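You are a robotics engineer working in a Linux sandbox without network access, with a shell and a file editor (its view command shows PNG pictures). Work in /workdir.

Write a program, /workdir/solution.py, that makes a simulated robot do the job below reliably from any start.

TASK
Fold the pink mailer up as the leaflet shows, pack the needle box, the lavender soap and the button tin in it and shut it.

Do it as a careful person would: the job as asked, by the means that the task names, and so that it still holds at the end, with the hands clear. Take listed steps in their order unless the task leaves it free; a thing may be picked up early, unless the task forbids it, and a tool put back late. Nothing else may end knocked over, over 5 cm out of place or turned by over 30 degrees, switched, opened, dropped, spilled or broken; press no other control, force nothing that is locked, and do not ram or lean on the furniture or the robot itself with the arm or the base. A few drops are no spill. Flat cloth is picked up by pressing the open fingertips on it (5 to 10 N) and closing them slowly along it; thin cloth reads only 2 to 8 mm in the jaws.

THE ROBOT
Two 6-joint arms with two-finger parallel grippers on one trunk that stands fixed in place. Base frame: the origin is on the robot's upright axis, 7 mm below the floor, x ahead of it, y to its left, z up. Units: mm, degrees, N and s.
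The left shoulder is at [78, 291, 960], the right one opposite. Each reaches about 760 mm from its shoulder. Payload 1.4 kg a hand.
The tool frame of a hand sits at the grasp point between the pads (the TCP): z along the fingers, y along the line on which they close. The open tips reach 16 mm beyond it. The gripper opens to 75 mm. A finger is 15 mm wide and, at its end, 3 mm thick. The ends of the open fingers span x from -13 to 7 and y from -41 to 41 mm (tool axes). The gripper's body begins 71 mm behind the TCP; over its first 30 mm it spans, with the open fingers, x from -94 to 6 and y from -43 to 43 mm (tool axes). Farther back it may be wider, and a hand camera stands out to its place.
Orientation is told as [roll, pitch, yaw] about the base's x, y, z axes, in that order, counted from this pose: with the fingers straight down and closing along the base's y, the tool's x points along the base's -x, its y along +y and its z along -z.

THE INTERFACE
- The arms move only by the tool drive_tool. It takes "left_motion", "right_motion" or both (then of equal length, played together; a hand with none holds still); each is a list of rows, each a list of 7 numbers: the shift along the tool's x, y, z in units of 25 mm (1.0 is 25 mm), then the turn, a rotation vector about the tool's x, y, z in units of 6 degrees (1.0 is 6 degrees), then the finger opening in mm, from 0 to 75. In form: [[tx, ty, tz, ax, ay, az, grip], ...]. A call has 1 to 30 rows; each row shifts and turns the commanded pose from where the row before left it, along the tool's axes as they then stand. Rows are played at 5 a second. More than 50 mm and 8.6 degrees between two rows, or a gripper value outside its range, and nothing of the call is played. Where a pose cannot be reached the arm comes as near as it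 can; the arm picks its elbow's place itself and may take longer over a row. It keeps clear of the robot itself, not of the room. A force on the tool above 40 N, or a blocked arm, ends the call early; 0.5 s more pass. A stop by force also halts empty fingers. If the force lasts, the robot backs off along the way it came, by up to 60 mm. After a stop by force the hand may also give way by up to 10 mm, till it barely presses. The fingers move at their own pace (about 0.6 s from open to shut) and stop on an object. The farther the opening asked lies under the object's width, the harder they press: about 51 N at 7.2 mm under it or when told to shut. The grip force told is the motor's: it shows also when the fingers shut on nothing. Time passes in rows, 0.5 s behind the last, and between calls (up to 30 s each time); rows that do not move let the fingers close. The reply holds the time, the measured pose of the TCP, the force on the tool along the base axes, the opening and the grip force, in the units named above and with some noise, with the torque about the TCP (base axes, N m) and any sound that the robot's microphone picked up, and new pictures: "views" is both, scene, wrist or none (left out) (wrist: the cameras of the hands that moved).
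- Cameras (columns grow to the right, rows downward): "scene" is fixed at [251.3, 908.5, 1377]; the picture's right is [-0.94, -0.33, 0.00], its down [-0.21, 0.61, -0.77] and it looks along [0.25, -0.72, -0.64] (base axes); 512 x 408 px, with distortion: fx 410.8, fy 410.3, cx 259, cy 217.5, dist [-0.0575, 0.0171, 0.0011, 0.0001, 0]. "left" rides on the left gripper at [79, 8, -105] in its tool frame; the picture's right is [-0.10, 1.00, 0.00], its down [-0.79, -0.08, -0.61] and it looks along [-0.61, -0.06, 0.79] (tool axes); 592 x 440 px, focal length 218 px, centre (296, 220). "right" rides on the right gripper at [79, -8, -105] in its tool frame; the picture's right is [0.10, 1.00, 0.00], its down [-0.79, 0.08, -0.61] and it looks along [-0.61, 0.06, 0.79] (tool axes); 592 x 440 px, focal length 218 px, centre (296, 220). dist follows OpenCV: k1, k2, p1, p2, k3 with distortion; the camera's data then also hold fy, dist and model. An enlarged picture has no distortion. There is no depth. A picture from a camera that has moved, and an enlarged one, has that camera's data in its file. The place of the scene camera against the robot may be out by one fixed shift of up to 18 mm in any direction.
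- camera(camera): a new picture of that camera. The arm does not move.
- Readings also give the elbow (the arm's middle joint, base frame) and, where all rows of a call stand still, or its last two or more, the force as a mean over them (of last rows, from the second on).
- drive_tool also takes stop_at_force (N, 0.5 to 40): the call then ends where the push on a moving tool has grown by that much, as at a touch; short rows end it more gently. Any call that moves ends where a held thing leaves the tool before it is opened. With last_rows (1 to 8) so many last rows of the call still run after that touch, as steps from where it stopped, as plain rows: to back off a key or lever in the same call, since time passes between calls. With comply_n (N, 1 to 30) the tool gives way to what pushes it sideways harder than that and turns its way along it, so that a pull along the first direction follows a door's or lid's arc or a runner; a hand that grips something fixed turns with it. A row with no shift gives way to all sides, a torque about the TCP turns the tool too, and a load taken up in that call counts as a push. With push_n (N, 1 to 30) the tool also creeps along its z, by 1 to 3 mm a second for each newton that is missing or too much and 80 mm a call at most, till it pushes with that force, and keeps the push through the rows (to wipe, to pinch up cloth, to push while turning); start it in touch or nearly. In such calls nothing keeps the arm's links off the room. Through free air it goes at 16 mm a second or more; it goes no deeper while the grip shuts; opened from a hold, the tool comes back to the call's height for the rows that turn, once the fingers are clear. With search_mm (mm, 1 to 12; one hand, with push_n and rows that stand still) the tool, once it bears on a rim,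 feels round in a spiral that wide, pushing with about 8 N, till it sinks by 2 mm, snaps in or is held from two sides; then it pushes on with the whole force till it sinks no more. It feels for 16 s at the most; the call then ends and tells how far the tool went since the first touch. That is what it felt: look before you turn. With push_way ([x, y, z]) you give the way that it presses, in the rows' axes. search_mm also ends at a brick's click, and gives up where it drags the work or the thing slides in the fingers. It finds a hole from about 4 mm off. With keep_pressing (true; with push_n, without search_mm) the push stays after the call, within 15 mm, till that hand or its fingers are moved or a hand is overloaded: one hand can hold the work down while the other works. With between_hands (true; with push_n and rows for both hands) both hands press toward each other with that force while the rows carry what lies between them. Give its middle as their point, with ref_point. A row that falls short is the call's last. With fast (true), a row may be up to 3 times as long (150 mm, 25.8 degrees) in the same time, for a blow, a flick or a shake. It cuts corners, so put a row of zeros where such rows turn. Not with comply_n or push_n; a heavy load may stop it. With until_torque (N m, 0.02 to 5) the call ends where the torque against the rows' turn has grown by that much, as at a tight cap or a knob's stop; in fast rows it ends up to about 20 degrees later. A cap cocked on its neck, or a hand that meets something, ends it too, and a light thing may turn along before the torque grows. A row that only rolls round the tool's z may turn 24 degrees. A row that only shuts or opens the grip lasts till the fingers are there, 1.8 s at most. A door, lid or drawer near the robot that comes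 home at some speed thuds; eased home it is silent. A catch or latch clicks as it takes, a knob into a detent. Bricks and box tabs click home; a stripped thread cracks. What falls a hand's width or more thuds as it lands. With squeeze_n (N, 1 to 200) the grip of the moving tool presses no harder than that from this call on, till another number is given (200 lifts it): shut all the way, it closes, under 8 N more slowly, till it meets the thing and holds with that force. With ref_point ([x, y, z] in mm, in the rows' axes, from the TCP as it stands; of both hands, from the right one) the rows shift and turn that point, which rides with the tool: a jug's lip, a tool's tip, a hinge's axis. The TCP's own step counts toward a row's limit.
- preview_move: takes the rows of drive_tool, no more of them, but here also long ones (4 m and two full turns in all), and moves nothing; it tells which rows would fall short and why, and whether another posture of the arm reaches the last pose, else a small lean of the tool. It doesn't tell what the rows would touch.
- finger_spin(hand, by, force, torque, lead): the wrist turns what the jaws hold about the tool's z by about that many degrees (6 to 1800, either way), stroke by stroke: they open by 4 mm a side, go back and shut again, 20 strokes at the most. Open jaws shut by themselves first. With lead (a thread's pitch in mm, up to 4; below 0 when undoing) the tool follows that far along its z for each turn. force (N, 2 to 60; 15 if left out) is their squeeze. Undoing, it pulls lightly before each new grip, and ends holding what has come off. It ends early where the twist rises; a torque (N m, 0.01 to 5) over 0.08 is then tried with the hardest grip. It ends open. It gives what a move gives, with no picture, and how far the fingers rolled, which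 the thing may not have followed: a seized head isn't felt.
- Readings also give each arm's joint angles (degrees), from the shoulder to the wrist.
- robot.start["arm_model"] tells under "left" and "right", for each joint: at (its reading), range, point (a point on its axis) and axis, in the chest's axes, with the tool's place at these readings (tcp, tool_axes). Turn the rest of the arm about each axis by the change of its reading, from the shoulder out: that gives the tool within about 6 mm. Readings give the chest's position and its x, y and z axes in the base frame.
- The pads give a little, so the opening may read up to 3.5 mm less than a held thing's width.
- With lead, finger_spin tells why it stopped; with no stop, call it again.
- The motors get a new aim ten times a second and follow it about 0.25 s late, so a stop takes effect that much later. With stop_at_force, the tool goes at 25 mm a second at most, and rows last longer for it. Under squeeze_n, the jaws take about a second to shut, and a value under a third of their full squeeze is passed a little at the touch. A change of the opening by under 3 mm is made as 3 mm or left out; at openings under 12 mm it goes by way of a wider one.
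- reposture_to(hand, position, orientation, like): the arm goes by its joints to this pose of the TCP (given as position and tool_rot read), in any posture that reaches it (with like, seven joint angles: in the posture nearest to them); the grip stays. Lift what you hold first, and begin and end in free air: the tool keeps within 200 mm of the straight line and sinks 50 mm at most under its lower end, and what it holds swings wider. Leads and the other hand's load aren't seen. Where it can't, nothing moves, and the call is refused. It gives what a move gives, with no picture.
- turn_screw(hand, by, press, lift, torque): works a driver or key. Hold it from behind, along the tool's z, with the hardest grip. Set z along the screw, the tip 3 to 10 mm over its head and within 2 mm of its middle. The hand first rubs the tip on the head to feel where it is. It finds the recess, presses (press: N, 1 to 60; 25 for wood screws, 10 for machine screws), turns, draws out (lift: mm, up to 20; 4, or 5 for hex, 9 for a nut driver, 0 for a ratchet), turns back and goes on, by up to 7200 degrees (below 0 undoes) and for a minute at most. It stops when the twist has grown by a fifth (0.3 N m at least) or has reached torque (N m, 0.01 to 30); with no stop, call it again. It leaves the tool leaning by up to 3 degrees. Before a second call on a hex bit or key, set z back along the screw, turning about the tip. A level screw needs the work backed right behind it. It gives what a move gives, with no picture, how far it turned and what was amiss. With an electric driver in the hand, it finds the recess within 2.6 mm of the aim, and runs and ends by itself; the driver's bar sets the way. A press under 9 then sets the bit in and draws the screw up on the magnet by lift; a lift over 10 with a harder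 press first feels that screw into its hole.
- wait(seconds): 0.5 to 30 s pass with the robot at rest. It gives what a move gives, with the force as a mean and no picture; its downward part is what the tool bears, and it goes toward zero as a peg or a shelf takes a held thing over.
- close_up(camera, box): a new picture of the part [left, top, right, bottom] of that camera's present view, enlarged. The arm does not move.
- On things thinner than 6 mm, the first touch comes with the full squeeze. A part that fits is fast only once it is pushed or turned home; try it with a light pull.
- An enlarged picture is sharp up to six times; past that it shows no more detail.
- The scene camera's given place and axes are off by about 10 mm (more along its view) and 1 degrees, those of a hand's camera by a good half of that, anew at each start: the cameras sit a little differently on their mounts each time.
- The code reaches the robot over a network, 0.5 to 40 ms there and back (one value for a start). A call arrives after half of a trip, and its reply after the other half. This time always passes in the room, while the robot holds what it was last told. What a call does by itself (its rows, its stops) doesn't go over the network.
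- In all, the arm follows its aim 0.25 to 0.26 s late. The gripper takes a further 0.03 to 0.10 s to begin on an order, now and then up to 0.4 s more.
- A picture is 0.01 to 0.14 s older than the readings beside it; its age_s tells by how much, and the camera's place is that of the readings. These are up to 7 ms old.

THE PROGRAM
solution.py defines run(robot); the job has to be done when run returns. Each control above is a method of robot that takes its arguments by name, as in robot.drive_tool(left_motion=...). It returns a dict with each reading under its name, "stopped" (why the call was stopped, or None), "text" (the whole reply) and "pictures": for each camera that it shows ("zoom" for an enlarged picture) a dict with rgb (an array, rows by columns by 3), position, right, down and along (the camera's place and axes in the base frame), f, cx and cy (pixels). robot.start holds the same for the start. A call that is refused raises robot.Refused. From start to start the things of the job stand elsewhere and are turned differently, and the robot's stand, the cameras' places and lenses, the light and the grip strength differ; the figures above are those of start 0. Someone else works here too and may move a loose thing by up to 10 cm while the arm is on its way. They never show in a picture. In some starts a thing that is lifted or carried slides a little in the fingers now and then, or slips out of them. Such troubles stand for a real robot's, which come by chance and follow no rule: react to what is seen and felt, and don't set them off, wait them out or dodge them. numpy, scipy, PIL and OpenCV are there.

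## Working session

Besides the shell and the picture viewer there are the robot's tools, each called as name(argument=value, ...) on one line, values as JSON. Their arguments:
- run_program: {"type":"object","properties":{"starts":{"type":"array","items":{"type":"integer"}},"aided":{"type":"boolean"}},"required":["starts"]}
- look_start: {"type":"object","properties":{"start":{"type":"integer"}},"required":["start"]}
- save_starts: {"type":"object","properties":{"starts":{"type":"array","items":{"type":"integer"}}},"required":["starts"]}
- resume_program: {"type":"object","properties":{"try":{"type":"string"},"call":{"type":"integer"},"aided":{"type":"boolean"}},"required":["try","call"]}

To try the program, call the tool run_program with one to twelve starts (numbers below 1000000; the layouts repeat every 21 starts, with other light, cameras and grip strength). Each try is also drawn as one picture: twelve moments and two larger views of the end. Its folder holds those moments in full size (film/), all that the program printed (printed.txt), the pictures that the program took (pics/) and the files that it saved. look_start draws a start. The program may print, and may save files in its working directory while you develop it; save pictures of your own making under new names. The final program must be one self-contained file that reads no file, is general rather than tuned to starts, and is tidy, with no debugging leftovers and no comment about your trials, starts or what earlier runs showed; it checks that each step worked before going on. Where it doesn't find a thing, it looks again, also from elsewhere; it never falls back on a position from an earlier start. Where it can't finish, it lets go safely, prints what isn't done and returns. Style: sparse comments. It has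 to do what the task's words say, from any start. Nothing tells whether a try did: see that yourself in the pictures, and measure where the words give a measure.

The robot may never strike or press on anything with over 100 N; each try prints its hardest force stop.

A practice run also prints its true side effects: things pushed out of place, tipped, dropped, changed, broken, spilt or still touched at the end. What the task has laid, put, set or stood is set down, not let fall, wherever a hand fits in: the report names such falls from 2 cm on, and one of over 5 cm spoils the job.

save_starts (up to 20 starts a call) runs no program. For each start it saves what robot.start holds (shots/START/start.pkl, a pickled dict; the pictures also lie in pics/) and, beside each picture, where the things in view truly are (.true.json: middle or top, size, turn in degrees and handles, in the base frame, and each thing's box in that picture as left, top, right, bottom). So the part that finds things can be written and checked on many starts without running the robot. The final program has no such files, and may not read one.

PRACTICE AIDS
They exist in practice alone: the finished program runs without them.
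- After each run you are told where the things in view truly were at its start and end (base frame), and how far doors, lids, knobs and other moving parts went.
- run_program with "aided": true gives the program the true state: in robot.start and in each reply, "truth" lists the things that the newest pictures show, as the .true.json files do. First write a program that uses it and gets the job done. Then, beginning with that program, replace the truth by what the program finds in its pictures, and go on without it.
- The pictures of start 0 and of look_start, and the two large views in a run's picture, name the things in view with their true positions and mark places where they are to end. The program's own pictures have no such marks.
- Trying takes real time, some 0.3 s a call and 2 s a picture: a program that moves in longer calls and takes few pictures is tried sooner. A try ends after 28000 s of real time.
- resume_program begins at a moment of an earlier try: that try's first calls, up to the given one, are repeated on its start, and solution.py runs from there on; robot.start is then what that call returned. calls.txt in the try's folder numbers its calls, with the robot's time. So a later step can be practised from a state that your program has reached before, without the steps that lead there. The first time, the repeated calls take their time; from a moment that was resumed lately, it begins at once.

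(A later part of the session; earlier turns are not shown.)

```bash
cd /workdir && cat src/55_strokes.py src/60_work.py
```

```text
# ---------------------------------------------------------------- strokes

def thickness(tools, ways, length=13):
    """How far the end of the shut fingers stands out one way, for each attitude."""
    end = HAND[HAND[:, 2] >= -length]
    return (np.einsum('...ij,...i->...j', tools, ways) @ end[:, :3].T + end[:, 3]).max(-1, keepdims=True)


def beyond(values, limit, scale):
    return (np.maximum(values - limit, 0) / scale) ** 2


def side_panels(side):
    return [(name, side) for name in ('outer', 'top', 'inner', 'front ear', 'back ear')]


def rim(shape, edge):
    """A point on a panel's edge, the way out of the panel there and the way in which the panel folds."""
    panel, point, outward = edge
    place, axes = shape.on(panel, *point)
    return place, axes @ unit(vec(*outward, 0)), axes[:, 2]


def behind(shape, edge, force=0, gap=0, reach=13, **more):
    """A stroke's point with the fingertips behind a panel, bearing on its edge or just inside of it."""
    place, outward, normal = rim(shape, edge)

    def slope(tools):
        return np.maximum(np.degrees(np.arctan2(-tools[..., 2] @ normal, -tools[..., 2] @ outward)), 0)

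    def at(tools):
        angle = slope(tools)[..., None]
        face, back = cos(angle) * normal - sin(angle) * outward, cos(angle) * outward + sin(angle) * normal
        tip = place - back * reach - face * (thickness(tools, face, reach) + CARD / 2 + gap)
        sunk = np.maximum(shape.table + 1 + thickness(tools, -Z) - tip[..., 2:], 0)
        return tip + back * sunk / np.maximum(back[..., 2:], 0.3)

    point = dict(at=at, wish=lambda tools: beyond(slope(tools), 45, 10), shape=shape, step=10)
    if not gap:
        point.update(push=force * normal, touch=[edge[0], PANELS[edge[0]][0]])
    return dict(point, **more)


def shoving(shapes, edge, force, **more):
    """A stroke that pushes a panel on through some shapes."""
    return [behind(shapes[0], edge, gap=12, **more)] + [
        behind(shape, edge, force * min(i, 1), **more) for i, shape in enumerate(shapes)]


def poking(shapes, panel, spot, force):
    """A stroke that pushes a panel on through some shapes with the very fingertips."""
    def point(shape, gap, push):
        place, axes = shape.on(panel, *spot)
        way = axes[:, 2] * np.sign(force)
        return dict(at=lambda tools: place - way * (thickness(tools, way) + CARD / 2 + gap), shape=shape,
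                    push=push * way, step=10)

    return [point(shapes[0], 14, 0)] + [point(shape, 1, abs(force) * min(i, 1)) for i, shape in enumerate(shapes)]


def beside(shape, edge, out, up=-CARD / 2, **more):
    """A stroke's point with the upright fingers' flat side toward the edge of a panel."""
    place, outward, _ = rim(shape, edge)
    level = shape.way(*edge[2])
    options = np.vstack([attitude(-Z, np.cross(Z, level * side)) @ spin(Y, np.arange(-30, 31, 5)) for side in (-1, 1)])
    return dict(at=lambda tools: place + 3 * level + out * outward + (up + 7 * abs(tools[..., 2:, 0])) * Z, shape=shape,
                options=options, wish=lambda tools: (tools[..., 2, 0] / 0.25) ** 2, **{'steady': 100, 'step': 12, **more})


def prying(shapes, edge, force):
    """A stroke that presses against the edge of a flat panel and so lifts it."""
    lifting = [beside(shape, edge, 0, -1, push=-force * rim(shape, edge)[1], touch=[edge[0]]) for shape in shapes[1:]]
    return [beside(shapes[0], edge, 14, 22), beside(shapes[0], edge, 8), *lifting, beside(shapes[-1], edge, 15, 0, push=0 * Z)]


def nudging(shapes, edge):
    """A stroke that pushes the flat blank by an edge through some poses."""
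    pushing = [beside(shape, edge, 0, push=-3 * Z - 2 * shape.way(*edge[2]), touch=NAMES, steady=10) for shape in shapes]
    return [beside(shapes[0], edge, 18, 22), beside(shapes[0], edge, 14), *pushing,
            beside(shapes[-1], edge, 8, 4, push=0 * Z, rows=3), beside(shapes[-1], edge, 14, 25)]


def straddling(shape, side, outside, gap, inside, lean):
    """A stroke's point with one fingertip on a side's inner wall and one by its outer wall, some way from the top."""
    v = lean - 13
    near = shape.on(('outer', side), side * (171.4 - outside), v, -CARD / 2 - gap)[0]
    far, axes = shape.on(('inner', side), side * (178.2 + inside), v, -CARD / 2)
    return dict(at=(near + far) / 2, grip=min(np.linalg.norm(far - near), 75), options=pinching(far - near),
                touch=side_panels(side),
                wish=lambda tools: ((tools[..., 2] @ shape.way(0, 1) - sin(lean)) / 0.2) ** 2,
                shape=shape, push=2.5 * axes[:, 2], step=8, rows=2)


def palming(shape, side, force):
    """A stroke's point with the fingers astride a rolled side and the edge of the gripper's body on its ridge."""
    options = np.array([attitude(shape.way(0, sin(lean), -cos(lean)), shape.way(0, -1)) for lean in (38, 42)])
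    return dict(at=lambda tools: shape.at(side * 95, -34, HEIGHT + 3) - tools @ PALM_EDGE, options=options,
                shape=shape, touch=side_panels(side),
                hug=True, grip=0, push=-force * Z, step=6, rows=4)


def leading(shapes, edge, opening=40, away=45, steady=900, ease=25, first=None, touch=()):
    """A stroke that pinches a panel some way inside its edge and leads it through some shapes.

    If the mailer has another shape at first, the closing fingers take the panel from there.
    """
    def point(shape, back=0, actual=None, **more):
        _, outward, normal = rim(shape, edge)
        place = rim(actual or shape, edge)[0]
        return dict(at=lambda tools: place - back * tools[..., 2], shape=actual or shape, options=pinching(normal),
                    wish=lambda tools: (angle_to(tools[..., 2], -outward) / ease) ** 2,
                    steady=steady, touch=[edge[0], *touch], step=15, **more)

    frames = [shape.on(edge[0], 0, 0)[1] for shape in shapes]
    led = [point(shape, turned=frame @ last.T) for shape, frame, last in zip(shapes[1:], frames[1:], frames)]
    return [point(shapes[0], away, first, grip=opening), point(shapes[0], 0, first), point(shapes[0], grip=0, rows=7),
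            *led, point(shapes[-1], grip=opening, rows=4), point(shapes[-1], away)]


def carrying(shape, thing, yaw, foot, last_yaw, tilt=0 * Z):
    """A stroke that takes a thing by its sides, across a yaw, and sets it down turned and perhaps on an edge."""
    def point(place, across, up, grip, steady=900, **more):
        return dict(at=place, options=pinching(across, (-8, 0, 8)), shape=shape, grip=grip, steady=steady, step=14,
                    wish=lambda tools: (angle_to(tools @ vec(sin(15), 0, cos(15)), -up) / 18) ** 2,
                    touch=['floor', 'front', 'back'], **more)

    _, width, height = thing.size
    across, change = heading(yaw + 90), turn(tilt) @ turn(Z * (last_yaw - yaw))
    foot, up = foot + width / 2 * sin(np.linalg.norm(tilt)) * Z, change @ Z
    return [*[point(thing.middle + (lift - height / 2) * Z, across, Z, width + 20, 25) for lift in (60, 6)],
            point(foot + 105 * up, change @ across, up, width, 25, turned=change, roll=360),
            point(foot + 6 * up, change @ across, up, width + 7)]


def forking(shape, side):
    """A stroke in which one finger sweeps a wing round onto the lid, and the other then meets it from behind."""
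    corner, axes = shape.on('lid', side * 87, 192)
    outward, normal = side * axes[:, 0], axes[:, 2]

    def point(out, ahead, grip, angle, **more):
        return dict(at=corner + out * outward + (ahead - grip / 2) * normal, grip=grip, options=pinching(normal),
                    shape=shape.folded({('wing', side): angle}), touch=[('wing', side), 'lid'], steady=60, step=10,
                    wish=lambda tools: (angle_to(tools[..., 2], -outward) / 30) ** 2, **more)

    return [point(62, 36, 52, 55), point(20, 39, 52, 70), point(-12, 42, 52, 112),
            point(-34, 28, 38, 142), point(-38, 3, 0, 175, rows=12), point(-38, 30, 40, 140), point(36, 44, 54, 95)]


def tucking(shape, lid, tuck, gap=0, force=0):
    """A stroke's point with one fingertip on the tuck flap and, once that is bent right in, the other on the lid."""
    shape, tilt = shape.folded({'lid': lid, 'tuck': tuck}), max(lid - 28, 0)
    near, (hinge, axes) = shape.on('tuck', 0, 291, -CARD / 2 - gap)[0], shape.on('lid', 0, 129.8, -CARD / 2)
    across = shape.way(0, cos(tilt), sin(tilt))
    grip = min((hinge - near) @ axes[:, 2] / (across @ axes[:, 2]) + 18 * (tuck < 120), 75)
    return dict(at=near + across * grip / 2, grip=grip, options=pinching(across), shape=shape, step=8, steady=6, rows=3,
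                evenly=True, touch=['lid', 'tuck'], push=force * shape.way(0, sin(18 + lid / 2), -cos(18 + lid / 2)),
                wish=lambda tools: (tools[..., 2] @ shape.way(1, 0) / 0.4) ** 2)


def lowering(shape, lid, tilt, grip):
    """A stroke's point with the rear fingertip on the lid and the other one out in front of the mailer."""
    shape, across = shape.folded({'lid': lid, 'tuck': 180 - lid}), shape.way(0, cos(tilt), sin(tilt))
    return dict(tucking(shape, lid, 180 - lid), at=shape.on('lid', 0, 190, -CARD / 2)[0] - across * grip / 2, grip=grip,
                options=pinching(across), push=-4 * Z, touch=['lid', 'tuck', 'front'], alone=True)


def watching(shape, arm, target):
    """A stroke's point from which a hand's camera looks down on a target from that hand's side."""
    way = unit(vec(0.15, -0.5 * np.sign(SHOULDER[arm.side][1]), -1))
    return dict(at=lambda tools: target - tools @ (EYE + 320 * GAZE), shape=shape, options=ATTITUDES, grip=38, room=30,
                wish=lambda tools: (angle_to(tools @ GAZE, way) / 9) ** 2 + 2 * (1 + tools[..., 0, 0]))


def upright(tools):
    return (angle_to(tools[..., 2], -Z) / 22) ** 2 + (tools[..., 2, 1] / 0.3) ** 2


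def pins(shape, spots, force=14, **more):
    """Holds that press the shut fingertips on some spots of the flat card."""
    return [dict(at=shape.at(*spot, CARD / 2), push=-force * Z, shape=shape, wish=upright, **more) for spot in spots]


def clasps(shape, wall, side, force=14):
    """A hold that takes an ear and turns it down onto the floor, which also stands its wall upright."""
    ear, v = (wall + ' ear', side), 1 if wall == 'back' else -1
    stood, edge, rest = shape.folded({wall: 93, ear: 90}), (ear, (side * 131, v * 102), (0, v)), 93 - shape[wall]
    fingers = shape.way(0, sin(8 + v * rest / 2), -cos(8 + v * rest / 2))
    return [dict(leading([stood], edge)[1], at=rim(stood, edge)[0], first=rim(shape, edge)[0], grip=24, push=-force * Z,
                 askew=shape.way(-v * rest, 0), wish=lambda tools: (angle_to(tools[..., 2], fingers) / 20) ** 2)]


def wall_grips(shape, sides, force=18):
    """Holds that take a finished side by its ridge and press it down."""
    edges = [(('outer', s), (s * 152, v, 3.4), (s, 0)) for v in (0, -12, -24) for s in sides]
    return [dict(leading([shape], edge, ease=40)[1], at=rim(shape, edge)[0], first=rim(shape, edge)[0], grip=30,
                 push=-force * Z, touch=side_panels(edge[0][1]))
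            for edge in edges]


def ridge_pins(shape, force=22):
    """Holds that lay the shut fingers across a finished side from outside."""
    def slanting(side):
        way = shape.way(-side * sin(50), 0.15, -cos(50))
        return lambda tools: (angle_to(tools[..., 2], way) / 8) ** 2 + (tools[..., 2, 0] / 0.25) ** 2

    return [dict(at=shape.at(s * 92, -22, HEIGHT + 2), push=-force * Z, shape=shape, wish=slanting(s),
                 touch=[*side_panels(s), ('wing', s)]) for s in (-1, 1)]


# ---------------------------------------------------------------- working with both hands

Plan = collections.namedtuple('Plan', 'cost arm path hold', defaults=[None] * 3)
EASY, HARD = 28, 60  # costs of plans
POSES = np.stack(np.meshgrid(range(320, 501, 15), range(-160, 381, 15), range(-220, 31, 5), indexing='ij'), -1)


def apart(poses, others):
    """About how many mm the mailer's rim moves between poses."""
    return np.linalg.norm((poses - others) * [1, 1, 3], axis=-1)


def slides(blank):
    """Edges by which the flat blank can be pushed, each with the poses that it then goes through."""
    middle, gyration, step = vec(0, 61, 0), 147, 12
    for panel, point, outward in zip(EDGE_PANEL[::2], EDGE_POINT[::2], EDGE_OUTWARD[::2]):
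        along = 17 * np.cross(Z, outward)
        free, *flanks = blank.distance(blank.at(*point) + [16 * outward, along - 3 * outward, -along - 3 * outward] @ blank.axes.T)
        for way in spin(Z, vec(-18, 0, 18)) @ -outward if free > 13 and max(flanks) < 0 else ():
            rate = np.degrees(np.cross(point - middle, way)[2] * step / gyration ** 2)
            yaws = blank.yaw + rate * np.arange(1, 17)
            places = blank.at(*middle) + np.cumsum(spin(Z, yaws - rate / 2) @ way * step, 0) - spin(Z, yaws) @ middle
            yield (NAMES[panel], point[:2], outward[:2]), np.vstack([blank.pose, np.c_[places[:, :2], yaws]])


class Hands:
    """Strokes by one hand while the other holds the mailer down."""

    def __init__(self, rig, mailer, table):
        self.rig, self.mailer, self.table = rig, mailer, table
        self.planner = Planner(rig, table)
        self.holder, self.opening, self.failures = None, 0, 0

    def travel(self, arm, q, grip=None):
        """Waypoints to a posture; the other hand steps aside if need be."""
        self.rig.confirm(arm)
        with contextlib.suppress(Trouble):
            return self.planner.route(arm, q, self.mailer, grip)
        other = self.rig.other(arm)
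        if other is not self.holder:
            self.rig.confirm(other)
            self.rig.move(other, *self.planner.route(other, PARKED[other.side], self.mailer))
        return self.planner.route(arm, q, self.mailer, grip)

    def park(self, arm):
        if span(solve(arm.side, *arm.aim)[0], PARKED[arm.side]) > 8:
            self.rig.move(arm, *self.travel(arm, PARKED[arm.side]))

    def make_way(self, arm, path):
        other = self.rig.other(arm)
        if jostling(np.array(sweep(arm, path)), self.planner.body(other)).max() > -10:
            self.park(other)

    def take_hold(self, arm, point):
        self.opening, near = point.get('grip', 0), point.get('first', point['at'] + 18 * Z)
        axes = turn(point.get('askew', 0 * Z)) @ point['axes']
        above = solve(arm.side, near - 1.5 * self.opening * axes[:, 2], axes)[0]
        pinch = [dict(at=near, step=12), dict(grip=0, rows=7)] if self.opening else []
        self.rig.move(arm, *self.travel(arm, above, self.opening), *pinch, dict(at=point['at'], axes=point['axes'], step=5),
                      dict(push=point['push'], rows=3), squeeze_n=15)
        self.holder = arm

    def let_go(self):
        if self.holder:
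            arm, self.holder = self.holder, None
            tip, axes = arm.aim
            self.rig.move(arm, dict(push=0 * Z, rows=2), dict(grip=self.opening, rows=1 + self.opening // 10),
                          dict(at=tip + 10 * Z), dict(at=tip + 10 * Z - (12 + 1.5 * self.opening) * axes[:, 2]))

    def best_hold(self, arm, holds, shapes, others, limit):
        best = np.inf, None
        for rank, hold in enumerate(holds):
            cost, path = self.planner.stroke(arm, [{'later': shapes, **hold}], others, min(limit, best[0]) - rank)
            if path:
                best = cost + rank, path
        return best

    def change_hold(self, holds):
        arm = self.holder
        hold = self.best_hold(arm, holds, (), self.planner.body(self.rig.other(arm)), 90)[1]
        if not hold:
            raise Trouble('the hands do not reach')
        self.let_go()
        self.take_hold(arm, hold[0])

    def plan(self, strokes, holds=(), limit=HARD):
        """Choose one of some strokes, the hand for it and one of some holds for the other hand."""
        stroke, best = self.planner.stroke, Plan(limit)
        alone = [(*stroke(arm, points, (), limit), points, arm) for points in strokes for arm in self.rig.arms]
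        for least, path, points, arm in sorted(alone, key=lambda plan: plan[0]):
            if path and not holds:
                return Plan(least, arm, path)
            other, shapes = self.rig.other(arm), [point['shape'] for point in points if 'alone' not in point][::-2]
            if least + 3 < best.cost:
                more, hold = self.best_hold(other, holds, shapes, sweep(arm, path), best.cost - least)
                best = Plan(least + more, arm, path, hold) if hold else best
            if least + 15 < best.cost:
                tips = [np.tile(point['at'], (len(BALL_RADIUS), 1)) for point in path[::-2] if 'alone' not in point]
                more, hold = self.best_hold(other, holds, shapes, tips, best.cost - least)
                if hold:
                    cost, beside = stroke(arm, points, sweep(other, hold), best.cost - more)
                    best = Plan(cost + more, arm, beside, hold) if beside else best
        return best

    def best_pose(self, recipe, usual, limit):
        """Search the free poses round some usual ones for that in which a step is easiest."""
        odds = np.min([np.linalg.norm((POSES - pose) / [35, 90, 14], axis=-1) + rank
                       for rank, pose in enumerate(np.atleast_2d(usual))], 0)
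        poses, odds = POSES[odds < 4.5], odds[odds < 4.5]
        odds[self.table.lack(self.mailer, poses) > 0] = np.inf
        best = None
        for tried in range(30):
            pose = poses[odds.argmin()]
            if odds.min() == np.inf or best is not None and limit < 20 + tried:
                break
            strokes, holds = recipe(self.mailer.moved(*pose))
            plan = self.plan([[dict(point, wary=True) for point in points] for points in strokes], holds, limit)
            best, limit = (pose, plan.cost) if plan.path else (best, limit)
            odds += 1.5 * np.exp(-(((poses - pose) / [25, 50, 10]) ** 2).sum(1))
        print('   best pose', best, round(limit), tried)  # DEBUG
        return best

    def arrange(self, recipe, usual, easy=EASY):
        """Bring the mailer into a pose that suits a step; returns the plan for it.

        The recipe gives the strokes and holds that would do for the mailer in a given pose.
        """
        goal = None
        for attempt in range(9):
            plan = self.plan(*recipe(self.mailer))
            if plan.cost < easy + 2 * attempt - 10 * self.failures:
                break
            if goal is None or apart(self.mailer.pose, goal) < 15:
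                goal = self.best_pose(recipe, usual, plan.cost - 6)
            if goal is None or attempt == 8:
                break
            self.shift(goal)
        print('plan', round(plan.cost), plan.arm and plan.arm.side, end=' ')  # DEBUG
        return plan

    def prepare(self, recipe, usual, easy=EASY):
        """Bring mailer and hands to the beginning of a step; returns the free hand and its path."""
        return self.begin(self.arrange(recipe, usual, easy))

    def begin(self, plan):
        _, arm, path, hold = plan
        if not path:
            raise Trouble('the hands do not reach')
        if hold:
            self.make_way(self.rig.other(arm), hold)
            self.take_hold(self.rig.other(arm), hold[0])
        else:
            self.make_way(arm, path)
        self.approach(arm, path[0])
        return arm, path

    def approach(self, arm, point):
        self.rig.move(arm, *self.travel(arm, point['q'], point.get('grip', 0)), point, squeeze_n=20)
        self.rig.settle(arm, 2.5, 2)

    def guide(self, arm, path, **options):
        """Go along a path point by point, with as much of each push as the card turns out to take."""
        share = 1
        for point in path:
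            push = point.get('push', 0 * Z)
            self.rig.move(arm, dict(point, push=share * push), **options)
            if push.any():
                share = np.clip(0.4 * share + 0.6 * arm.pressing(unit(push)) / np.linalg.norm(push), 0.3, 2)
            self.note(arm, f'g{share:.2f}')  # DEBUG

    def stopover(self, goal):
        """The pose to make for next on a free way to another."""
        start, steps = self.mailer.pose, apart(POSES[:3, :3, :3], POSES[1, 1, 1])
        tight = np.maximum(self.table.lack(self.mailer, np.array([start, goal])), 3).max()
        if self.table.lack(self.mailer, np.linspace(start, goal, 30)).max() <= tight:
            return goal
        toll = 10 * np.maximum(self.table.lack(self.mailer, POSES), 0)
        rest = apart(POSES, goal) ** 2 / 10
        for _ in range(90):
            rest = np.minimum(rest, ndimage.grey_erosion(rest, structure=-steps, mode='nearest') + toll)
        lengths = (apart(POSES, start) + rest + beyond(-POSES[..., 0], -375, 5)).ravel()
        likely = np.argsort(lengths)[:800]
        stops = POSES.reshape(-1, 3)[likely]
        lack = np.maximum(self.table.lack(self.mailer, np.linspace(start, stops, 16)).max(0) - tight, 0)
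        return stops[np.argmin(40 * lack + lengths[likely] + 0.5 * rest.ravel()[likely])]

    def nudge(self, goal):
        """The plan for the push that takes the flat blank nearest to a pose."""
        edges, poses = zip(*slides(self.mailer))
        lack = np.maximum(self.table.lack(self.mailer, np.array(poses)), 0)
        left = apart(np.array(poses), goal) + 5 * (np.maximum.accumulate(lack, 1) - lack[:, :1] + lack)
        for _ in range(150):
            which, length = np.unravel_index(left[:, 1:].argmin(), left[:, 1:].shape)
            shapes = [self.mailer.moved(*poses[which][round(i)]) for i in np.linspace(0, length + 1, length // 4 + 2)]
            plan = self.plan([nudging(shapes, edges[which])], limit=EASY)
            if plan.path:
                break
            left[which, max(length - 1, 0):] = np.inf
        return plan

    def tow(self, goal):
        """The plan that leads the mailer toward a pose by its front wall."""
        start, flat = self.mailer.pose, [('front ear', s) for s in (-1, 1) if self.mailer['front ear', s] < 20]
        for share in (1, 0.6, 0.3):
            shapes = [self.mailer.moved(*pose) for pose in np.linspace(start, start + share * (goal - start), 6)]
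            plan = self.plan([leading(shapes, ('front', (u, -103), (0, -1)), 30, touch=flat) for u in (0, -40, 40)])
            if plan.cost < 45:
                break
        return plan

    def shift(self, goal):
        """Slide the mailer toward another pose."""
        plan = (self.tow if self.mailer['front'] > 55 else self.nudge)(self.stopover(goal))
        print('   shift', plan.path and plan.path[-1]['shape'].pose.round(), round(plan.cost), plan.arm and plan.arm.side)  # DEBUG
        arm, path = self.begin(plan)
        self.rig.move(arm, *path[1:-2], dict(rows=2), squeeze_n=30)
        self.note(arm, 'slid')  # DEBUG
        self.rig.move(arm, dict(at=arm.aim[0] + np.clip(arm.aim[0] - arm.tip, -12, 12) * [1, 1, 0], rows=3))
        self.rig.move(arm, *path[-2:])
        self.mailer = path[-1]['shape']
        self.look({})

    def watch(self, target):
        """Let go, and take pictures of a place with all cameras."""
        self.let_go()
        for arm in sorted(self.rig.arms, key=lambda each: -each.tip[2]):
            path = self.planner.stroke(arm, [watching(self.mailer, arm, target)], self.planner.body(self.rig.other(arm)))[1]
            self.rig.move(arm, *self.travel(arm, path[0]['q'] if path else PARKED[arm.side]), dict(grip=75, rows=3))
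        scene = View(self.rig.robot.start['pictures']['scene'], self.rig)
        corners = scene.project(target + 190 * np.vstack([np.eye(3), -np.eye(3)]))
        box = np.clip([corners.min(0), corners.max(0)], 0, scene.size).ravel()
        return [*map(self.rig.view, self.rig.arms), self.rig.view(box=box)]

    def look(self, expected):
        """See where the mailer is and how its creases stand, some of which should have taken new angles."""
        self.mailer = self.mailer.folded(expected)
        spots = [self.mailer.on(name, *PANELS[name][3].mean(0))[0] for name in ('floor', *expected)]
        views = self.watch(np.mean(spots, 0))
        self.see(views, expected)
```

```bash
cd /workdir && cat src/70_job.py
```

```text
# ---------------------------------------------------------------- the job

FLOOR_SPOTS = [(0, 0), (45, 0), (-45, 0), (0, -35), (70, -35), (-70, -35)]
SQUARE = vec(400, 20, -85)  # a pose in which most steps are in easy reach


def crosswise(mailer):
    """A pose in which the lid is in easy reach, too."""
    return vec(390, 80, -30) if cos(mailer.yaw) > -0.2 else vec(390, 80, -150)


def angles(start, end, step=18):
    return np.linspace(start, end, int(abs(end - start) / step) + 2)


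def lid_edges():
    return [(('wing', s), (s * 100, 229.4), (s * 0.34, 0.94)) for s in (-1, 1)]


def side_folds(side, values):
    return dict(zip(side_panels(side), values))


class Job(Hands):
    def pry(self, arm, path):
        self.rig.move(arm, path[1], dict(push=-3 * Z, rows=2))
        inward = unit(path[2]['push'] * [1, 1, 0])
        touching = vec(*(path[1]['at'] + 8 * inward)[:2], arm.tip[2])
        self.rig.move(arm, dict(at=touching, step=3), dict(push=path[2]['push'] + inward - 3 * Z, rows=3))
        self.rig.move(arm, *path[2:-1], dict(rows=5))
        self.note(arm, '.top')  # DEBUG
        self.rig.move(arm, path[-1])

    def shove(self, arm, path, release):
        """Fold a crease as far as a stroke goes, dwell there and ease back by some of its points."""
        self.guide(arm, path[1:] + [dict(path[-1], rows=14)])
        self.rig.move(arm, *[dict(point, push=0 * Z, step=20) for point in path[::-1][:release + 1]])

    def start_lid(self):
        self.pry(*self.prepare(lid_prying, crosswise(self.mailer)))
        self.look({'lid': 16})

    def start_front(self):
        def recipe(mailer):
            shapes = [mailer] + [mailer.rolled(angle).folded({'back': 8}) for angle in angles(0, 55)]
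            return ([shoving(shapes, edge, 1, step=20, reach=34) for edge in lid_edges()],
                    pins(mailer, [(u, -108) for u in (30, -30, 70, -70)]))

        self.shove(*self.prepare(recipe, crosswise(self.mailer), 16), 9)
        self.look({'front': 18})

    def fold_front(self):
        def recipe(mailer):
            shapes = [mailer.folded({'front': angle}) for angle in angles(mailer['front'], 158)]
            return ([shoving(shapes[:-3], ('front', (u, -129.3), (0, -1)), 4) + poking(shapes[-4:], 'front', (u, -114), 4)[2:]
                     for u in (-28, 28)], pins(mailer, [(u, 26) for u in (0, 30, -30)], 27))

        self.shove(*self.prepare(recipe, crosswise(self.mailer), 24), 4)
        self.look({'front': 84})

    def raise_back(self):
        def recipe(mailer):
            shapes = [mailer.folded({'back': angle, 'front': 70}) for angle in angles(mailer['back'], 84)]
            return ([shoving(shapes, edge, 1.6, step=20, reach=34) for edge in lid_edges()],
                    pins(shapes[-2], [(u, -18) for u in (0, 50, -50)], 18, later=()))

        self.shove(*self.prepare(recipe, crosswise(self.mailer), 12), 4)
        self.look({'back': 39, 'lid': 21, 'front': 76})

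    def fold_back(self):
        """Take the lid by a wing and press the back wall right down with it, which also bends the lid aside."""
        def recipe(mailer):
            backs = [*np.linspace(mailer['back'], 151, 7), 151, 125, 95]
            slants = np.interp(range(10), [0, 1, 6], [mailer['back'] + mailer['lid'], 76, 68])
            shapes = [mailer.folded(dict(back=back, lid=slant - back, front=62)) for back, slant in zip(backs, slants)]
            strokes = [leading(shapes, (('wing', s), (s * 108, 203), (s * 0.6, 0.8))) for s in (-1, 1)]
            for points in strokes:
                for point, shape, force in zip(points[2:], shapes, (0, 3, 4, 5, 6, 7, 8, 8, 0, 0)):
                    point['push'] = force * shape.on('back', 0, 0)[1][:, 2]
                points[9]['rows'] = 14
            return strokes, pins(shapes[0], [(u, -28) for u in (0, 45, -45)], 27)

        arm, path = self.prepare(recipe, vec(400, 60, -112))
        self.guide(arm, path[1:10], squeeze_n=40)
        self.rig.move(arm, *path[10:])
        self.look({'back': 72, 'lid': -35})

    def fold_ear(self, wall, side):
        """Fold an ear in, or half of the way where one hand does not reach all of it."""
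        def stroke(mailer, end, toll):
            folds = [(angle, 86) for angle in angles(max(mailer[ear] + 15, 26), end, 25)]
            shapes = [mailer.folded(dict(zip((ear, wall), fold))) for fold in folds + [(end, 86), (0.82 * end, 88), (0.63 * end, 93)]]
            points = leading(shapes, (ear, (side * 133, v * 102), (side * 0.6, v)), 28, 32, steady=6, ease=50, first=mailer)
            points[-5].update(rows=12, toll=toll)
            return points

        def recipe(mailer):
            spots = [(-side * u, w) for u, w in ((40, 0), (65, 0), (15, 0), (70, 30), (70, -30), (130, 0), (-150, 0))]
            return [stroke(mailer, 146, 0), stroke(mailer, 98, 14)][:1 + (mailer[ear] < 25)], pins(mailer, spots, 20)

        ear, v = (wall + ' ear', side), 1 if wall == 'back' else -1
        arm, path = self.prepare(recipe, SQUARE, 30)
        self.guide(arm, path[1:], squeeze_n=8)
        self.look({ear: 0.86 * path[-1]['shape'][ear], wall: 79 - 5 * v})

    def start_side(self, side):
        def recipe(mailer):
            shapes = [mailer.folded({('top', side): angle}) for angle in (0, 2, 18, 36, 54, 72)]
            return ([prying(shapes, (('inner', side), (side * 251, 0), (side, 0)), 9)],
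                    pins(mailer, [(side * u, -15) for u in (0, 50, -50)], 26))

        self.pry(*self.prepare(recipe, SQUARE, 22))
        self.look({('inner', side): 27})

    def raise_side(self, side):
        def recipe(mailer):
            now = vec(*[mailer[crease] for crease in side_panels(side)[:3]])
            shapes = [mailer.folded(side_folds(side, values)) for values in np.linspace(now, np.maximum(now, (86, 12, 58)), 6)]
            return ([shoving(shapes, (('inner', side), (side * 251, -8), (side, 0)), 1.2, reach=34)],
                    pins(mailer, [(-side * u, -5) for u in (50, 25)], 18))

        self.shove(*self.prepare(recipe, SQUARE, 12), 3)
        self.look(side_folds(side, (44, 4, 36)))

    def roll_side(self, side):
        def recipe(mailer):
            points = [straddling(mailer.folded(side_folds(side, values)), side, *more) for values, *more in (
                ((62, 12, 56), 12, 20, 41, 28), ((76, 12, 66), 18, 12, 43, 32), ((87, 12, 76), 20, 0, 45, 36),
                ((87, 12, 112), 20, 0, 45, 38), ((87, 14, 130), 36, 0, 50, 38), ((87, 20, 130), 50, 0, 56, 38))]
            first = dict(points[0], at=points[0]['at'] + mailer.way(75 * side, 0, -8), shape=mailer, push=0 * Z, touch=[])
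            return ([[first, *points, palming(mailer.folded(side_folds(side, (90, 60, 120))), side, 20)]],
                    pins(mailer, [(-side * u, -5) for u in (50, 65)], 18) if second else clasps(mailer, 'front', -side))

        second = self.mailer['outer', -side] > 75
        arm, path = self.prepare(recipe, vec(420, 40, -88), 24)
        self.rig.move(arm, *path[1:5], squeeze_n=10)
        self.note(arm, '.hook')  # DEBUG
        if not second:
            self.mailer = path[4]['shape'].folded({'front': 86, 'back': self.mailer['back']})
            self.change_hold(clasps(self.mailer, 'back', -side))
            self.note(self.holder, '.back')  # DEBUG
        clicks = self.rig.clicks
        self.rig.move(arm, *path[5:-1], dict(path[-1], push=-11 * Z), squeeze_n=6)
        if not second:
            self.rig.move(self.holder, dict(at=self.holder.aim[0] + 3 * Z, push=0 * Z, rows=3))
        self.note(arm, '.palm')  # DEBUG
        for grip in (0, 13, 0, 16, 0, 13):
            if self.rig.clicks < clicks + 2:
                self.rig.move(arm, dict(push=-24 * Z, spot=PALM_EDGE, grip=grip, rows=3), dict(rows=4), squeeze_n=30)
                self.note(arm, f'.g{grip}')  # DEBUG
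        self.rig.move(arm, dict(grip=24, rows=8))
        self.rig.move(arm, dict(push=0 * Z, rows=3), dict(at=arm.aim[0] + 80 * Z, spot=0 * Z, step=15))
        self.look({**side_folds(side, [90] * 5), 'front': 88, 'back': 88})

    def find(self, thing):
        for aside in (0, 0), (-80, 120), (-80, -120), (80, 0):
            if locate(thing, self.watch(thing.middle + vec(*aside, 0))[:2], 150):
                return
        raise Trouble(f'the {thing.name} is not to be seen')

    def pack(self, thing):
        def recipe(mailer):
            foot, tilt = mailer.at(*thing.slot, CARD / 2), mailer.way(0, -thing.slot[0] / 3)
            return [carrying(mailer, thing, yaw, foot, mailer.yaw + flip + 90 * (not thing.round), tilt)
                    for yaw in (range(0, 180, 30) if thing.round else [thing.yaw]) for flip in (0, 180)], ()

        self.find(thing)
        thing.packed = True
        try:
            arm, (over, grasp, above, down) = self.prepare(recipe, vec(400, -20, -90))
        finally:
            thing.packed = False
        place, yaw = thing.middle, thing.yaw
        self.snap(arm, 'over')  # DEBUG
        if not locate(thing, [self.rig.view(arm)], 25) or not thing.round and abs(sin(thing.yaw - yaw)) > 0.15:
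            raise Trouble(f'the {thing.name} has been moved')
        print('  off', thing.middle - place, round(thing.yaw - yaw), end=' ')  # DEBUG
        grasp['at'] += (thing.middle - place) * [1, 1, 0]
        thing.packed = True
        self.rig.move(arm, grasp)
        self.rig.settle(arm)
        self.rig.move(arm, dict(grip=0, rows=7), dict(over, grip=0), squeeze_n=20)
        self.snap(arm, 'held')  # DEBUG
        arm.load = thing.size[0] / 2 + 8
        self.approach(arm, dict(above, grip=0))
        arm.load = 0
        self.snap(arm, 'above')  # DEBUG
        self.rig.move(arm, dict(down, at=0.75 * down['at'] + 0.25 * above['at'], grip=0))
        self.rig.settle(arm)
        self.snap(arm, 'low')  # DEBUG
        self.rig.move(arm, dict(down, grip=0, step=6), dict(rows=2), dict(down, rows=4))
        self.rig.move(arm, dict(at=above['at'], step=14))
        self.snap(arm, 'after', thing)  # DEBUG
        self.look({})

    def fold_tuck(self):
        def recipe(mailer):
            shapes = [mailer.folded({'tuck': angle}) for angle in (*angles(mailer['tuck'], 115, 25), 115, 85)]
            return ([leading(shapes, ('tuck', (s * 64, 286), (s, 0.5)), ease=40) for s in (-1, 1)],
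                    ridge_pins(mailer) + wall_grips(mailer, (-1, 1)))

        arm, path = self.prepare(recipe, vec(430, 40, -105))
        self.guide(arm, path[1:], squeeze_n=50)
        self.look({'tuck': 58})

    def start_wing(self, side):
        def recipe(mailer):
            shapes = [mailer.folded({wing: angle}) for angle in (*angles(mailer[wing], 98, 25), 98, 70)]
            return [leading(shapes, (wing, (side * 134, 197), (side, 0.4)), 36, steady=100, ease=45)], wall_grips(mailer, [-side])

        wing = 'wing', side
        arm, path = self.prepare(recipe, vec(420, 20 + side * 40, -89 - side * 17))
        self.guide(arm, path[1:], squeeze_n=30)
        self.look({wing: 50})

    def fold_wing(self, side):
        arm, path = self.prepare(lambda mailer: ([forking(mailer, side)], wall_grips(mailer, [-side])),
                                 vec(420, 20 + side * 40, -89 - side * 17))
        self.guide(arm, path[1:], squeeze_n=15)
        self.look({('wing', side): 92})

    def raise_lid(self):
        def recipe(mailer):
            shapes = [mailer.folded({'lid': angle}) for angle in angles(mailer['lid'], 22, 14)]
            return [shoving(shapes, ('lid', (s * 87, 222), (s, 0)), 2.5, reach=34) for s in (-1, 1)], ridge_pins(mailer)

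        self.arrange(lambda mailer: lid_tucking(mailer.folded({'lid': 6})), SQUARE, 40)
        self.shove(*self.prepare(recipe, SQUARE, 45), 2)
        self.look({'lid': 6})

    def tuck_in(self):
        arm, path = self.prepare(lid_tucking, SQUARE, HARD)
        self.guide(arm, path[1:-2], squeeze_n=30)
        self.let_go()
        self.guide(arm, path[-2:])
        self.rig.move(arm, dict(push=0 * Z, rows=3), dict(at=arm.aim[0] - 70 * arm.aim[1][:, 2]))
        self.look({'lid': 88, 'tuck': 92})

    def press_lid(self):
        def recipe(mailer):
            shapes = [mailer.folded({'lid': angle, 'tuck': 180 - angle}) for angle in angles(mailer['lid'], 90)]
            return [[dict(point, wish=upright, steady=100) for point in poking(shapes, 'lid', (0, 220), 6)]], ()

        arm, path = self.prepare(recipe, SQUARE)
        self.guide(arm, path[1:] + [dict(push=-10 * Z, rows=8)])
        self.rig.move(arm, dict(push=0 * Z, rows=3), path[0])
        self.look({'lid': 91, 'tuck': 89})

    def rolled(self, side):
        return self.mailer['outer', side] > 80 and self.mailer['top', side] + self.mailer['inner', side] > 165

    def to_do(self):
        """The steps that the mailer's present state calls for, the most urgent first."""
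        mailer = self.mailer
        if not (self.rolled(1) or self.rolled(-1)):
            if mailer['back'] < 25 and mailer['back'] + mailer['lid'] < 9:
                yield self.start_lid,
            if mailer['front'] < 11:
                yield self.start_front,
            if mailer['front'] < (74 if mailer['back'] < 25 else 62):
                yield self.fold_front,
            if mailer['back'] < 54:
                yield self.raise_back if mailer['back'] < 25 else self.fold_back,
        for side, wall in itertools.product((1, -1), ('front', 'back')):
            if mailer[wall + ' ear', side] < 60:
                yield self.fold_ear, wall, side
        for side in 1, -1:
            if sum(mailer[crease] for crease in side_panels(side)[:3]) < 15:
                yield self.start_side, side
            if not self.rolled(side):
                yield self.raise_side if mailer['outer', side] < 28 else self.roll_side, side
        for thing in self.table.things:
            if not thing.packed:
                yield self.pack, thing
        if mailer['tuck'] < 42:
            yield self.fold_tuck,
        for side in 1, -1:
            if mailer['wing', side] < 80:
                yield self.start_wing if mailer['wing', side] < 35 else self.fold_wing, side
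        if mailer['lid'] < 89:
            yield self.raise_lid if mailer['lid'] < -8 else self.tuck_in if mailer['lid'] < 72 else self.press_lid,

    def recover(self):
        """Ease both hands off whatever they touch."""
        self.holder = None
        for arm in self.rig.arms:
            with contextlib.suppress(Trouble):
                tip, axes = arm.pose
                self.rig.move(arm, dict(at=tip, push=0 * Z, spot=0 * Z, grip=min(arm.width + 14, 75), rows=4),
                              dict(at=tip + 10 * Z - 45 * axes[:, 2], step=10))

    def work(self):
        attempts = collections.Counter()
        while task := next(self.to_do(), None):
            self.failures = attempts[task]
            attempts[task] += 1
            if self.failures > 3:
                raise Trouble(f'{task[0].__name__} keeps failing')
            print('>>', task[0].__name__, *[getattr(x, 'name', x) for x in task[1:]], end=' ')  # DEBUG
            try:
                task[0](*task[1:])
            except Trouble as trouble:
                print('TROUBLE', trouble)  # DEBUG
                self.recover()
                self.look({})


def lid_prying(mailer):
    shapes = [mailer.folded({'lid': angle}) for angle in (0, 1, 16, 32, 48)]
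    return [prying(shapes, ('tuck', (u, 307.5), (0, 1)), 8.5) for u in (-40, 40)], pins(mailer, FLOOR_SPOTS, 26)


def lid_tucking(mailer):
    lid, tuck = mailer['lid'], mailer['tuck']
    points = [tucking(mailer, max(lid, least), angle, force=force) for least, angle, force in (
        (11, 76, 2), (14, 92, 3), (18, 108, 3), (24, 120, 3), (36, 123, 3), (46, 125, 3), (55, 125, 3), (63, 122, 3))]
    return [[tucking(mailer, lid, tuck, 22), tucking(mailer, lid, tuck), *points,
             *[lowering(mailer, *values) for values in ((64, 14, 68), (78, 8, 75), (90, 8, 75))]]], ridge_pins(mailer)


def set_up(rig):
    """Find the blank, bring it where both hands reach it, and calibrate on it there."""
    pictures, things = rig.robot.start['pictures'], things_to_pack()
    views = [View(pictures['scene'], rig)] + [View(pictures[arm.side], rig, arm) for arm in rig.arms]
    rig.move_together({arm: by_joints(arm, PARKED[arm.side]) for arm in rig.arms})
    blank, seen = find_blank(views + [rig.view()], USUAL_TABLE)
    print('   seen', round(seen, 2))  # DEBUG
    job = Job(rig, blank, survey(rig, blank, things, 4))
    job.note_survey()  # DEBUG
    job.arrange(lid_prying, crosswise(blank), EASY - 6)
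    for arm in rig.arms:
        job.park(arm)
    return Job(rig, job.mailer, survey(rig, job.mailer, things, 9))
```

```bash
cd /workdir && cat exp/dbg.py exp/e42.py build.sh mk.sh lg.sh exp/walk.py exp/ed.py
```

```text
import pickle, os, time
np.set_printoptions(precision=1,suppress=True,linewidth=200)
TRUE={'front wall':'front','back wall':'back','lid':'lid','tuck flap':'tuck'}
for _n,_s in(('left',-1),('right',1)):
    for _a,_b in(('front ear','front ear'),('back ear','back ear'),('lid wing','wing'),('outer wall','outer'),('wall top','top'),('inner wall','inner')): TRUE[_n+' '+_a]=(_b,_s)
def short(n): return n if isinstance(n,str) else ''.join(w[0] for w in n[0].split())+'-+'[n[1]>0]
def fmt(m): return f'{m.state[:3]} y{m.yaw:.1f} '+' '.join(f'{short(n)}={m[n]:.0f}' for n in CREASES if abs(m[n])>=1)
class Spy:
    def __init__(s,robot):
        s.robot=robot;s.start=robot.start;s.Refused=robot.Refused;s.n=0;s.T={};s.moved=0;s.note(robot.start)
    def note(s,r):
        for t in r.get('truth') or []: t['n']=s.n;s.T[TRUE.get(t['name'].replace('pink mailer ',''),t['name'])]=t
        for l in r['text'].split('\n'):
            if 'sound' in l or 'heard' in l: print('   ##',s.n,l)
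        if r.get('stopped'): print('   ## STOP',s.n,r['stopped'])
    def __getattr__(s,k):
        def f(**kw):
            r=getattr(s.robot,k)(**kw);s.n+=1
            if k=='drive_tool': s.moved=s.n
            s.note(r);return r
        return f
    def true(s):
        m=s.T.get('pink mailer')
        if not m: return ''
        p=f"{[int(c) for c in m['centre']]} y{m['yaw']:.0f} "+(f"t{m['tilt']} " if m['tilt'] else '')
        new=p!=s.__dict__.get('oldp');s.oldp=p
        return (p if new else '')+s.changes()
    def changes(s):
        old=s.__dict__.setdefault('old',{});out=[]
        for n in CREASES:
            if n in s.T and s.T[n]['n']>=s.moved and abs(s.T[n]['now']-old.get(n,0))>=1.5: old[n]=s.T[n]['now'];out.append(f"{short(n)}={old[n]:.0f}")
        return ' '.join(out)
    def mailer(s):
        m=s.T['pink mailer'];return Mailer([*m['centre'],m['yaw'],0]+[s.T[n]['now'] if n in s.T else 0 for n in CREASES])
def overlay(view,m,name=None,reach=6):
    im=np.ascontiguousarray(view.rgb[...,::-1]).copy()
    tu,sh=m.placements();P=sh[EDGE_PANEL]+np.einsum('nij,nj->ni',tu[EDGE_PANEL],EDGE_POINT)
    vis=(m.cast(view.eye,P-view.eye).min(0)>.985)&((P-view.eye)@view.axes[:,2]>10)
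    for p in view.project(P[vis]):
        if abs(p).max()<3000: cv2.circle(im,(int(round(p[0])),int(round(p[1]))),1,(255,0,0),-1)
    for p in match_edges(view,m,reach)[2]: im[int(round(p[1]))%im.shape[0],int(round(p[0]))%im.shape[1]]=(0,255,0)
    if name: cv2.imwrite(name,im)
    return im
def save_state(rig,name,say=1,**more):
    n=rig.robot.n+getattr(rig,'n0',0)
    pickle.dump(dict(arms=[dict(a.__dict__) for a in rig.arms],scene=rig.scene_mount,n=n,more=more),open(name+'.state','wb'));say and print('== state',name,'call',n)
def load_state(rig,path):
    d=pickle.load(open(path,'rb'));rig.scene_mount=d['scene'];rig.n0=d['n']
    for a,s in zip(rig.arms,d['arms']): a.__dict__.update(s)
    return d['more']
def save_views(views,name):
    pickle.dump([{**{k:x for k,x in v.__dict__.items() if k not in('rig','tones','robot')},'arm':v.arm and v.arm.side,'postures':{a.side:q for a,q in v.postures.items()}} for v in views],open(name,'wb'))
def load_views(rig,name):
    out=[]
    for d in pickle.load(open(name,'rb')):
        v=View(dict(rgb=d['rgb'],f=1,cx=0,cy=0,right=X,down=Y,along=Z,position=Z),rig);v.__dict__.update(d)
        v.arm=d['arm'] and getattr(rig,d['arm']);v.postures={getattr(rig,s):q for s,q in d['postures'].items()};v.place();out.append(v)
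    return out
def show(rig,arm,m,tag=''):
    I=lambda v:','.join(f'{x:.0f}' for x in v)
    print(rig.robot.n+getattr(rig,'n0',0),tag,arm.side[0],I(m.local(arm.tip)),'e',I((arm.tip-arm.aim[0])@m.axes),'F',I(arm.felt@m.axes),f'w{arm.width:.1f}' if arm.width>.3 else '',rig.robot.true())
DRY=False
def resume(robot,path):
    if 'scene' not in robot.start['pictures']: robot.start['pictures']['scene']=pickle.load(open(f"/workdir/shots/{int(path.split('start')[1].split('/')[0])%21}/start.pkl",'rb'))['pictures']['scene']
    rig=Rig(Spy(robot));more=load_state(rig,'/workdir/runs/'+path+'.state');return thaw(rig,more)
def thaw(rig,more):
    t=Table.__new__(Table);t.__dict__.update(more['table']);t.low,t.tall=t.low.astype(float),t.tall.astype(float);th=things_to_pack()
    for x in th: x.__dict__.update(more['things'][x.name])
    t.things=th;H=Job(rig,Mailer(more['m']),t);H.things=th;H.truth=more['truth'];return H
def keep(H,name,say=0):
    t=dict(vars(H.table));t.pop('views',0);t.update(low=t['low'].astype(np.float16),tall=t['tall'].astype(np.float16),things=[x.name for x in t['things']])
    save_state(H.rig,name,say,m=H.mailer.state,truth=H.truth,table=t,things={x.name:dict(middle=x.middle,yaw=x.yaw,packed=x.packed) for x in H.things})
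def callno(H): return H.rig.robot.n+getattr(H.rig,'n0',0)
def to_own(H,p): o,b,tw=H.truth;return o+b+turn(Z*tw)@(vec(*p)-o)
def true_mailer(H):
    S=H.rig.robot;m=Mailer(H.mailer.state);t=S.T.get('pink mailer')
    if t and t['n']>=S.moved: m.state[:2]=to_own(H,t['centre'])[:2];m.state[3]=m.yaw+wrap(t['yaw']+H.truth[2]-m.yaw)
    for n in CREASES:
        if n in S.T and S.T[n]['n']>=S.moved: m[n]=S.T[n]['now']
    return m
def _see(H,views,expected):
    if DRY: return
    n=callno(H);m=true_mailer(H);print('==',n,H.rig.robot.true());save_views(views,f'look{n:04d}.views')
    pickle.dump(dict(expected=expected,guess=H.mailer.state,true=m.state),open(f'look{n:04d}.pkl','wb'));H.mailer=m;keep(H,f'{n}')
Hands.see=_see
def _note(H,arm,tag):
    if getattr(H,'quiet',1): return
    if not DRY: H.rig.view(arm if tag[0]=='.' else None)
    show(H.rig,arm,H.mailer,tag)
Hands.note=_note
def _note_survey(H):
    S=H.rig.robot;t=S.T['pink mailer'];o=vec(*t['centre']);H.truth=o,H.mailer.centre-o,wrap(H.mailer.yaw-t['yaw']);H.things=list(H.table.things)
    print('   bias',H.truth[1],round(H.truth[2],1),fmt(H.mailer),'things',*[f"{x.middle-to_own(H,S.T[x.name]['centre'])} {(x.yaw-H.truth[2]-S.T[x.name]['yaw']+90)%180-90:.0f}" for x in H.things if x.name in S.T])
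    n=callno(H);keep(H,f'{n}',1);save_views(H.table.views,f'survey{n:04d}.views')
Hands.note_survey=_note_survey
def fresh(robot):
    H=set_up(Rig(Spy(robot)));H.note_survey();keep(H,'cal');return H
def plan_of(H,path):
    m=H.mailer
    for p in path: print('     ',m.local(p['at']),'z',p['axes'][:,2]@m.axes,'x',p['axes'][:,0]@m.axes,p['q'].round(),round(p.get('grip',-1)))
import sys,traceback
def logged(f):
    """Print to log.txt; only the last lines go to the reply."""
    def run(robot):
        with open('log.txt','w',1) as o,contextlib.redirect_stdout(o):
            try: f(robot);print('DONE')
            except Trouble as e: print('GAVE UP',e)
            except Exception: traceback.print_exc(file=o)
        print(''.join(open('log.txt').readlines()[-2:]))
    return run
def _snap(H,arm,tag,thing=None):
    if DRY: return
    v=H.rig.view(arm);n=callno(H);S=H.rig.robot;save_views([v],f'{tag}{n:04d}.views');T={k:t for k,t in S.T.items() if t['n']>=S.moved}
    pickle.dump(dict(guess=H.mailer.state,true=true_mailer(H).state,T=T),open(f'{tag}{n:04d}.pkl','wb'))
    if thing and thing.name in T and 'pink mailer' in T: t=T[thing.name];m=S.mailer();print('put',m.local(vec(*t['centre'])),round((t['yaw']-m.yaw)%180-90),t['tilt'],end=' ')
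Hands.snap=_snap
def verbose():
    b=Hands.begin
    def begin(H,plan):
        if plan.path: plan_of(H,(plan.hold or [])+plan.path)
        r=b(H,plan);H.holder and H.note(H.holder,'.hold');return r
    Hands.begin=begin
@logged
def run(robot):
    rb=Job.raise_back
    def raise_back(H):
        Hands.quiet=0
        try: rb(H)
        finally: Hands.quiet=1
    Job.raise_back=raise_back
    Hands.quiet=0
    H=fresh(robot);Hands.quiet=1;H.work()
#!/bin/bash
cd /workdir; cat src/*.py exp/dbg.py > /tmp/l.py
if [ -z "$1" ]; then cat src/*.py > solution.py; else cat /tmp/l.py "$@" > solution.py; fi
python3 -m py_compile solution.py
#!/bin/bash
# mk.sh STATE 'python statements' : builds a resume experiment with notes on
cd /workdir; cat > exp/cur.py <<EOT
@logged
def run(robot):
    H=resume(robot,'$1');Hands.quiet=${3:-0}
    $2
EOT
./build.sh exp/cur.py
#!/bin/bash
# compact log
for d in runs/$1_start${2:-*}; do echo "--- $d"; grep -v "^   seen\|== state" $d/log.txt | tr '\n' '|' | sed 's/|>>/\n>>/g; s/  */ /g; s/\. / /g; s/\.\]/]/g; s/\[ /[/g; s/best pose/B/g; s/shift/S/g; s/ left/ l/g; s/ right/ r/g; s/; the commanded pose is now the measured one//g; s/, 7[345][0-9]\]/]/g; s/| /|/g'; echo; done
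exec(open('/workdir/exp/lays.py').read())
import io
def one(n):
    o=io.StringIO();t0=time.time();notes=[]
    with contextlib.redirect_stdout(o):
        H=layout(n);H.table.tall=4*ndimage.distance_transform_edt(~ndimage.binary_opening(H.table.tall<=0,iterations=10));shifts=0
        H.arrange(lid_prying,crosswise(H.mailer),EASY-6)
        for _ in range(40):
            task=next(H.to_do(),None)
            if not task: break
            name=task[0].__name__+''.join(str(getattr(x,'name',x))[0] for x in task[1:]);k=len(o.getvalue());print('>>',name)
            try:
                task[0](*task[1:]);c=int(re.findall(r'plan (-?\d+)',o.getvalue()[k:])[-1])
                if c>=EASY+8*(name=='tuck_in'): notes.append(f'{name}={c}')
            except Trouble as e:
                notes.append(f'{name}:{e}'.replace('the hands do not reach','NO').upper());old=H.table,H.mailer.pose
                if task[0].__name__=='pack': task[1].packed=True;continue
                G=job_at((400,20,-85));G.mailer.state[5:]=H.mailer.state[5:];adopt(G.rig)
                try: getattr(G,task[0].__name__)(*task[1:])
                except Trouble: break
                H.mailer.state[5:]=G.mailer.state[5:]
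    open(f'/tmp/walk{n}.txt','w').write(o.getvalue())
    print(n,f"{H.rig.robot.robot.t:.0f}s cpu {time.time()-t0:.0f} shifts {o.getvalue().count('shift')}",*notes,flush=True)
with multiprocessing.get_context('fork').Pool(2) as P: P.map(one,[int(a) for a in sys.argv[1:]] or range(20),1)
def sub(path,a,b):
    s=open(path).read();assert s.count(a)==1,(path,a,s.count(a));open(path,'w').write(s.replace(a,b))
def between(path,a,b,new):
    s=open(path).read();i=s.index(a);j=s.index(b,i) if b else len(s);open(path,'w').write(s[:i]+new+s[j:])
```

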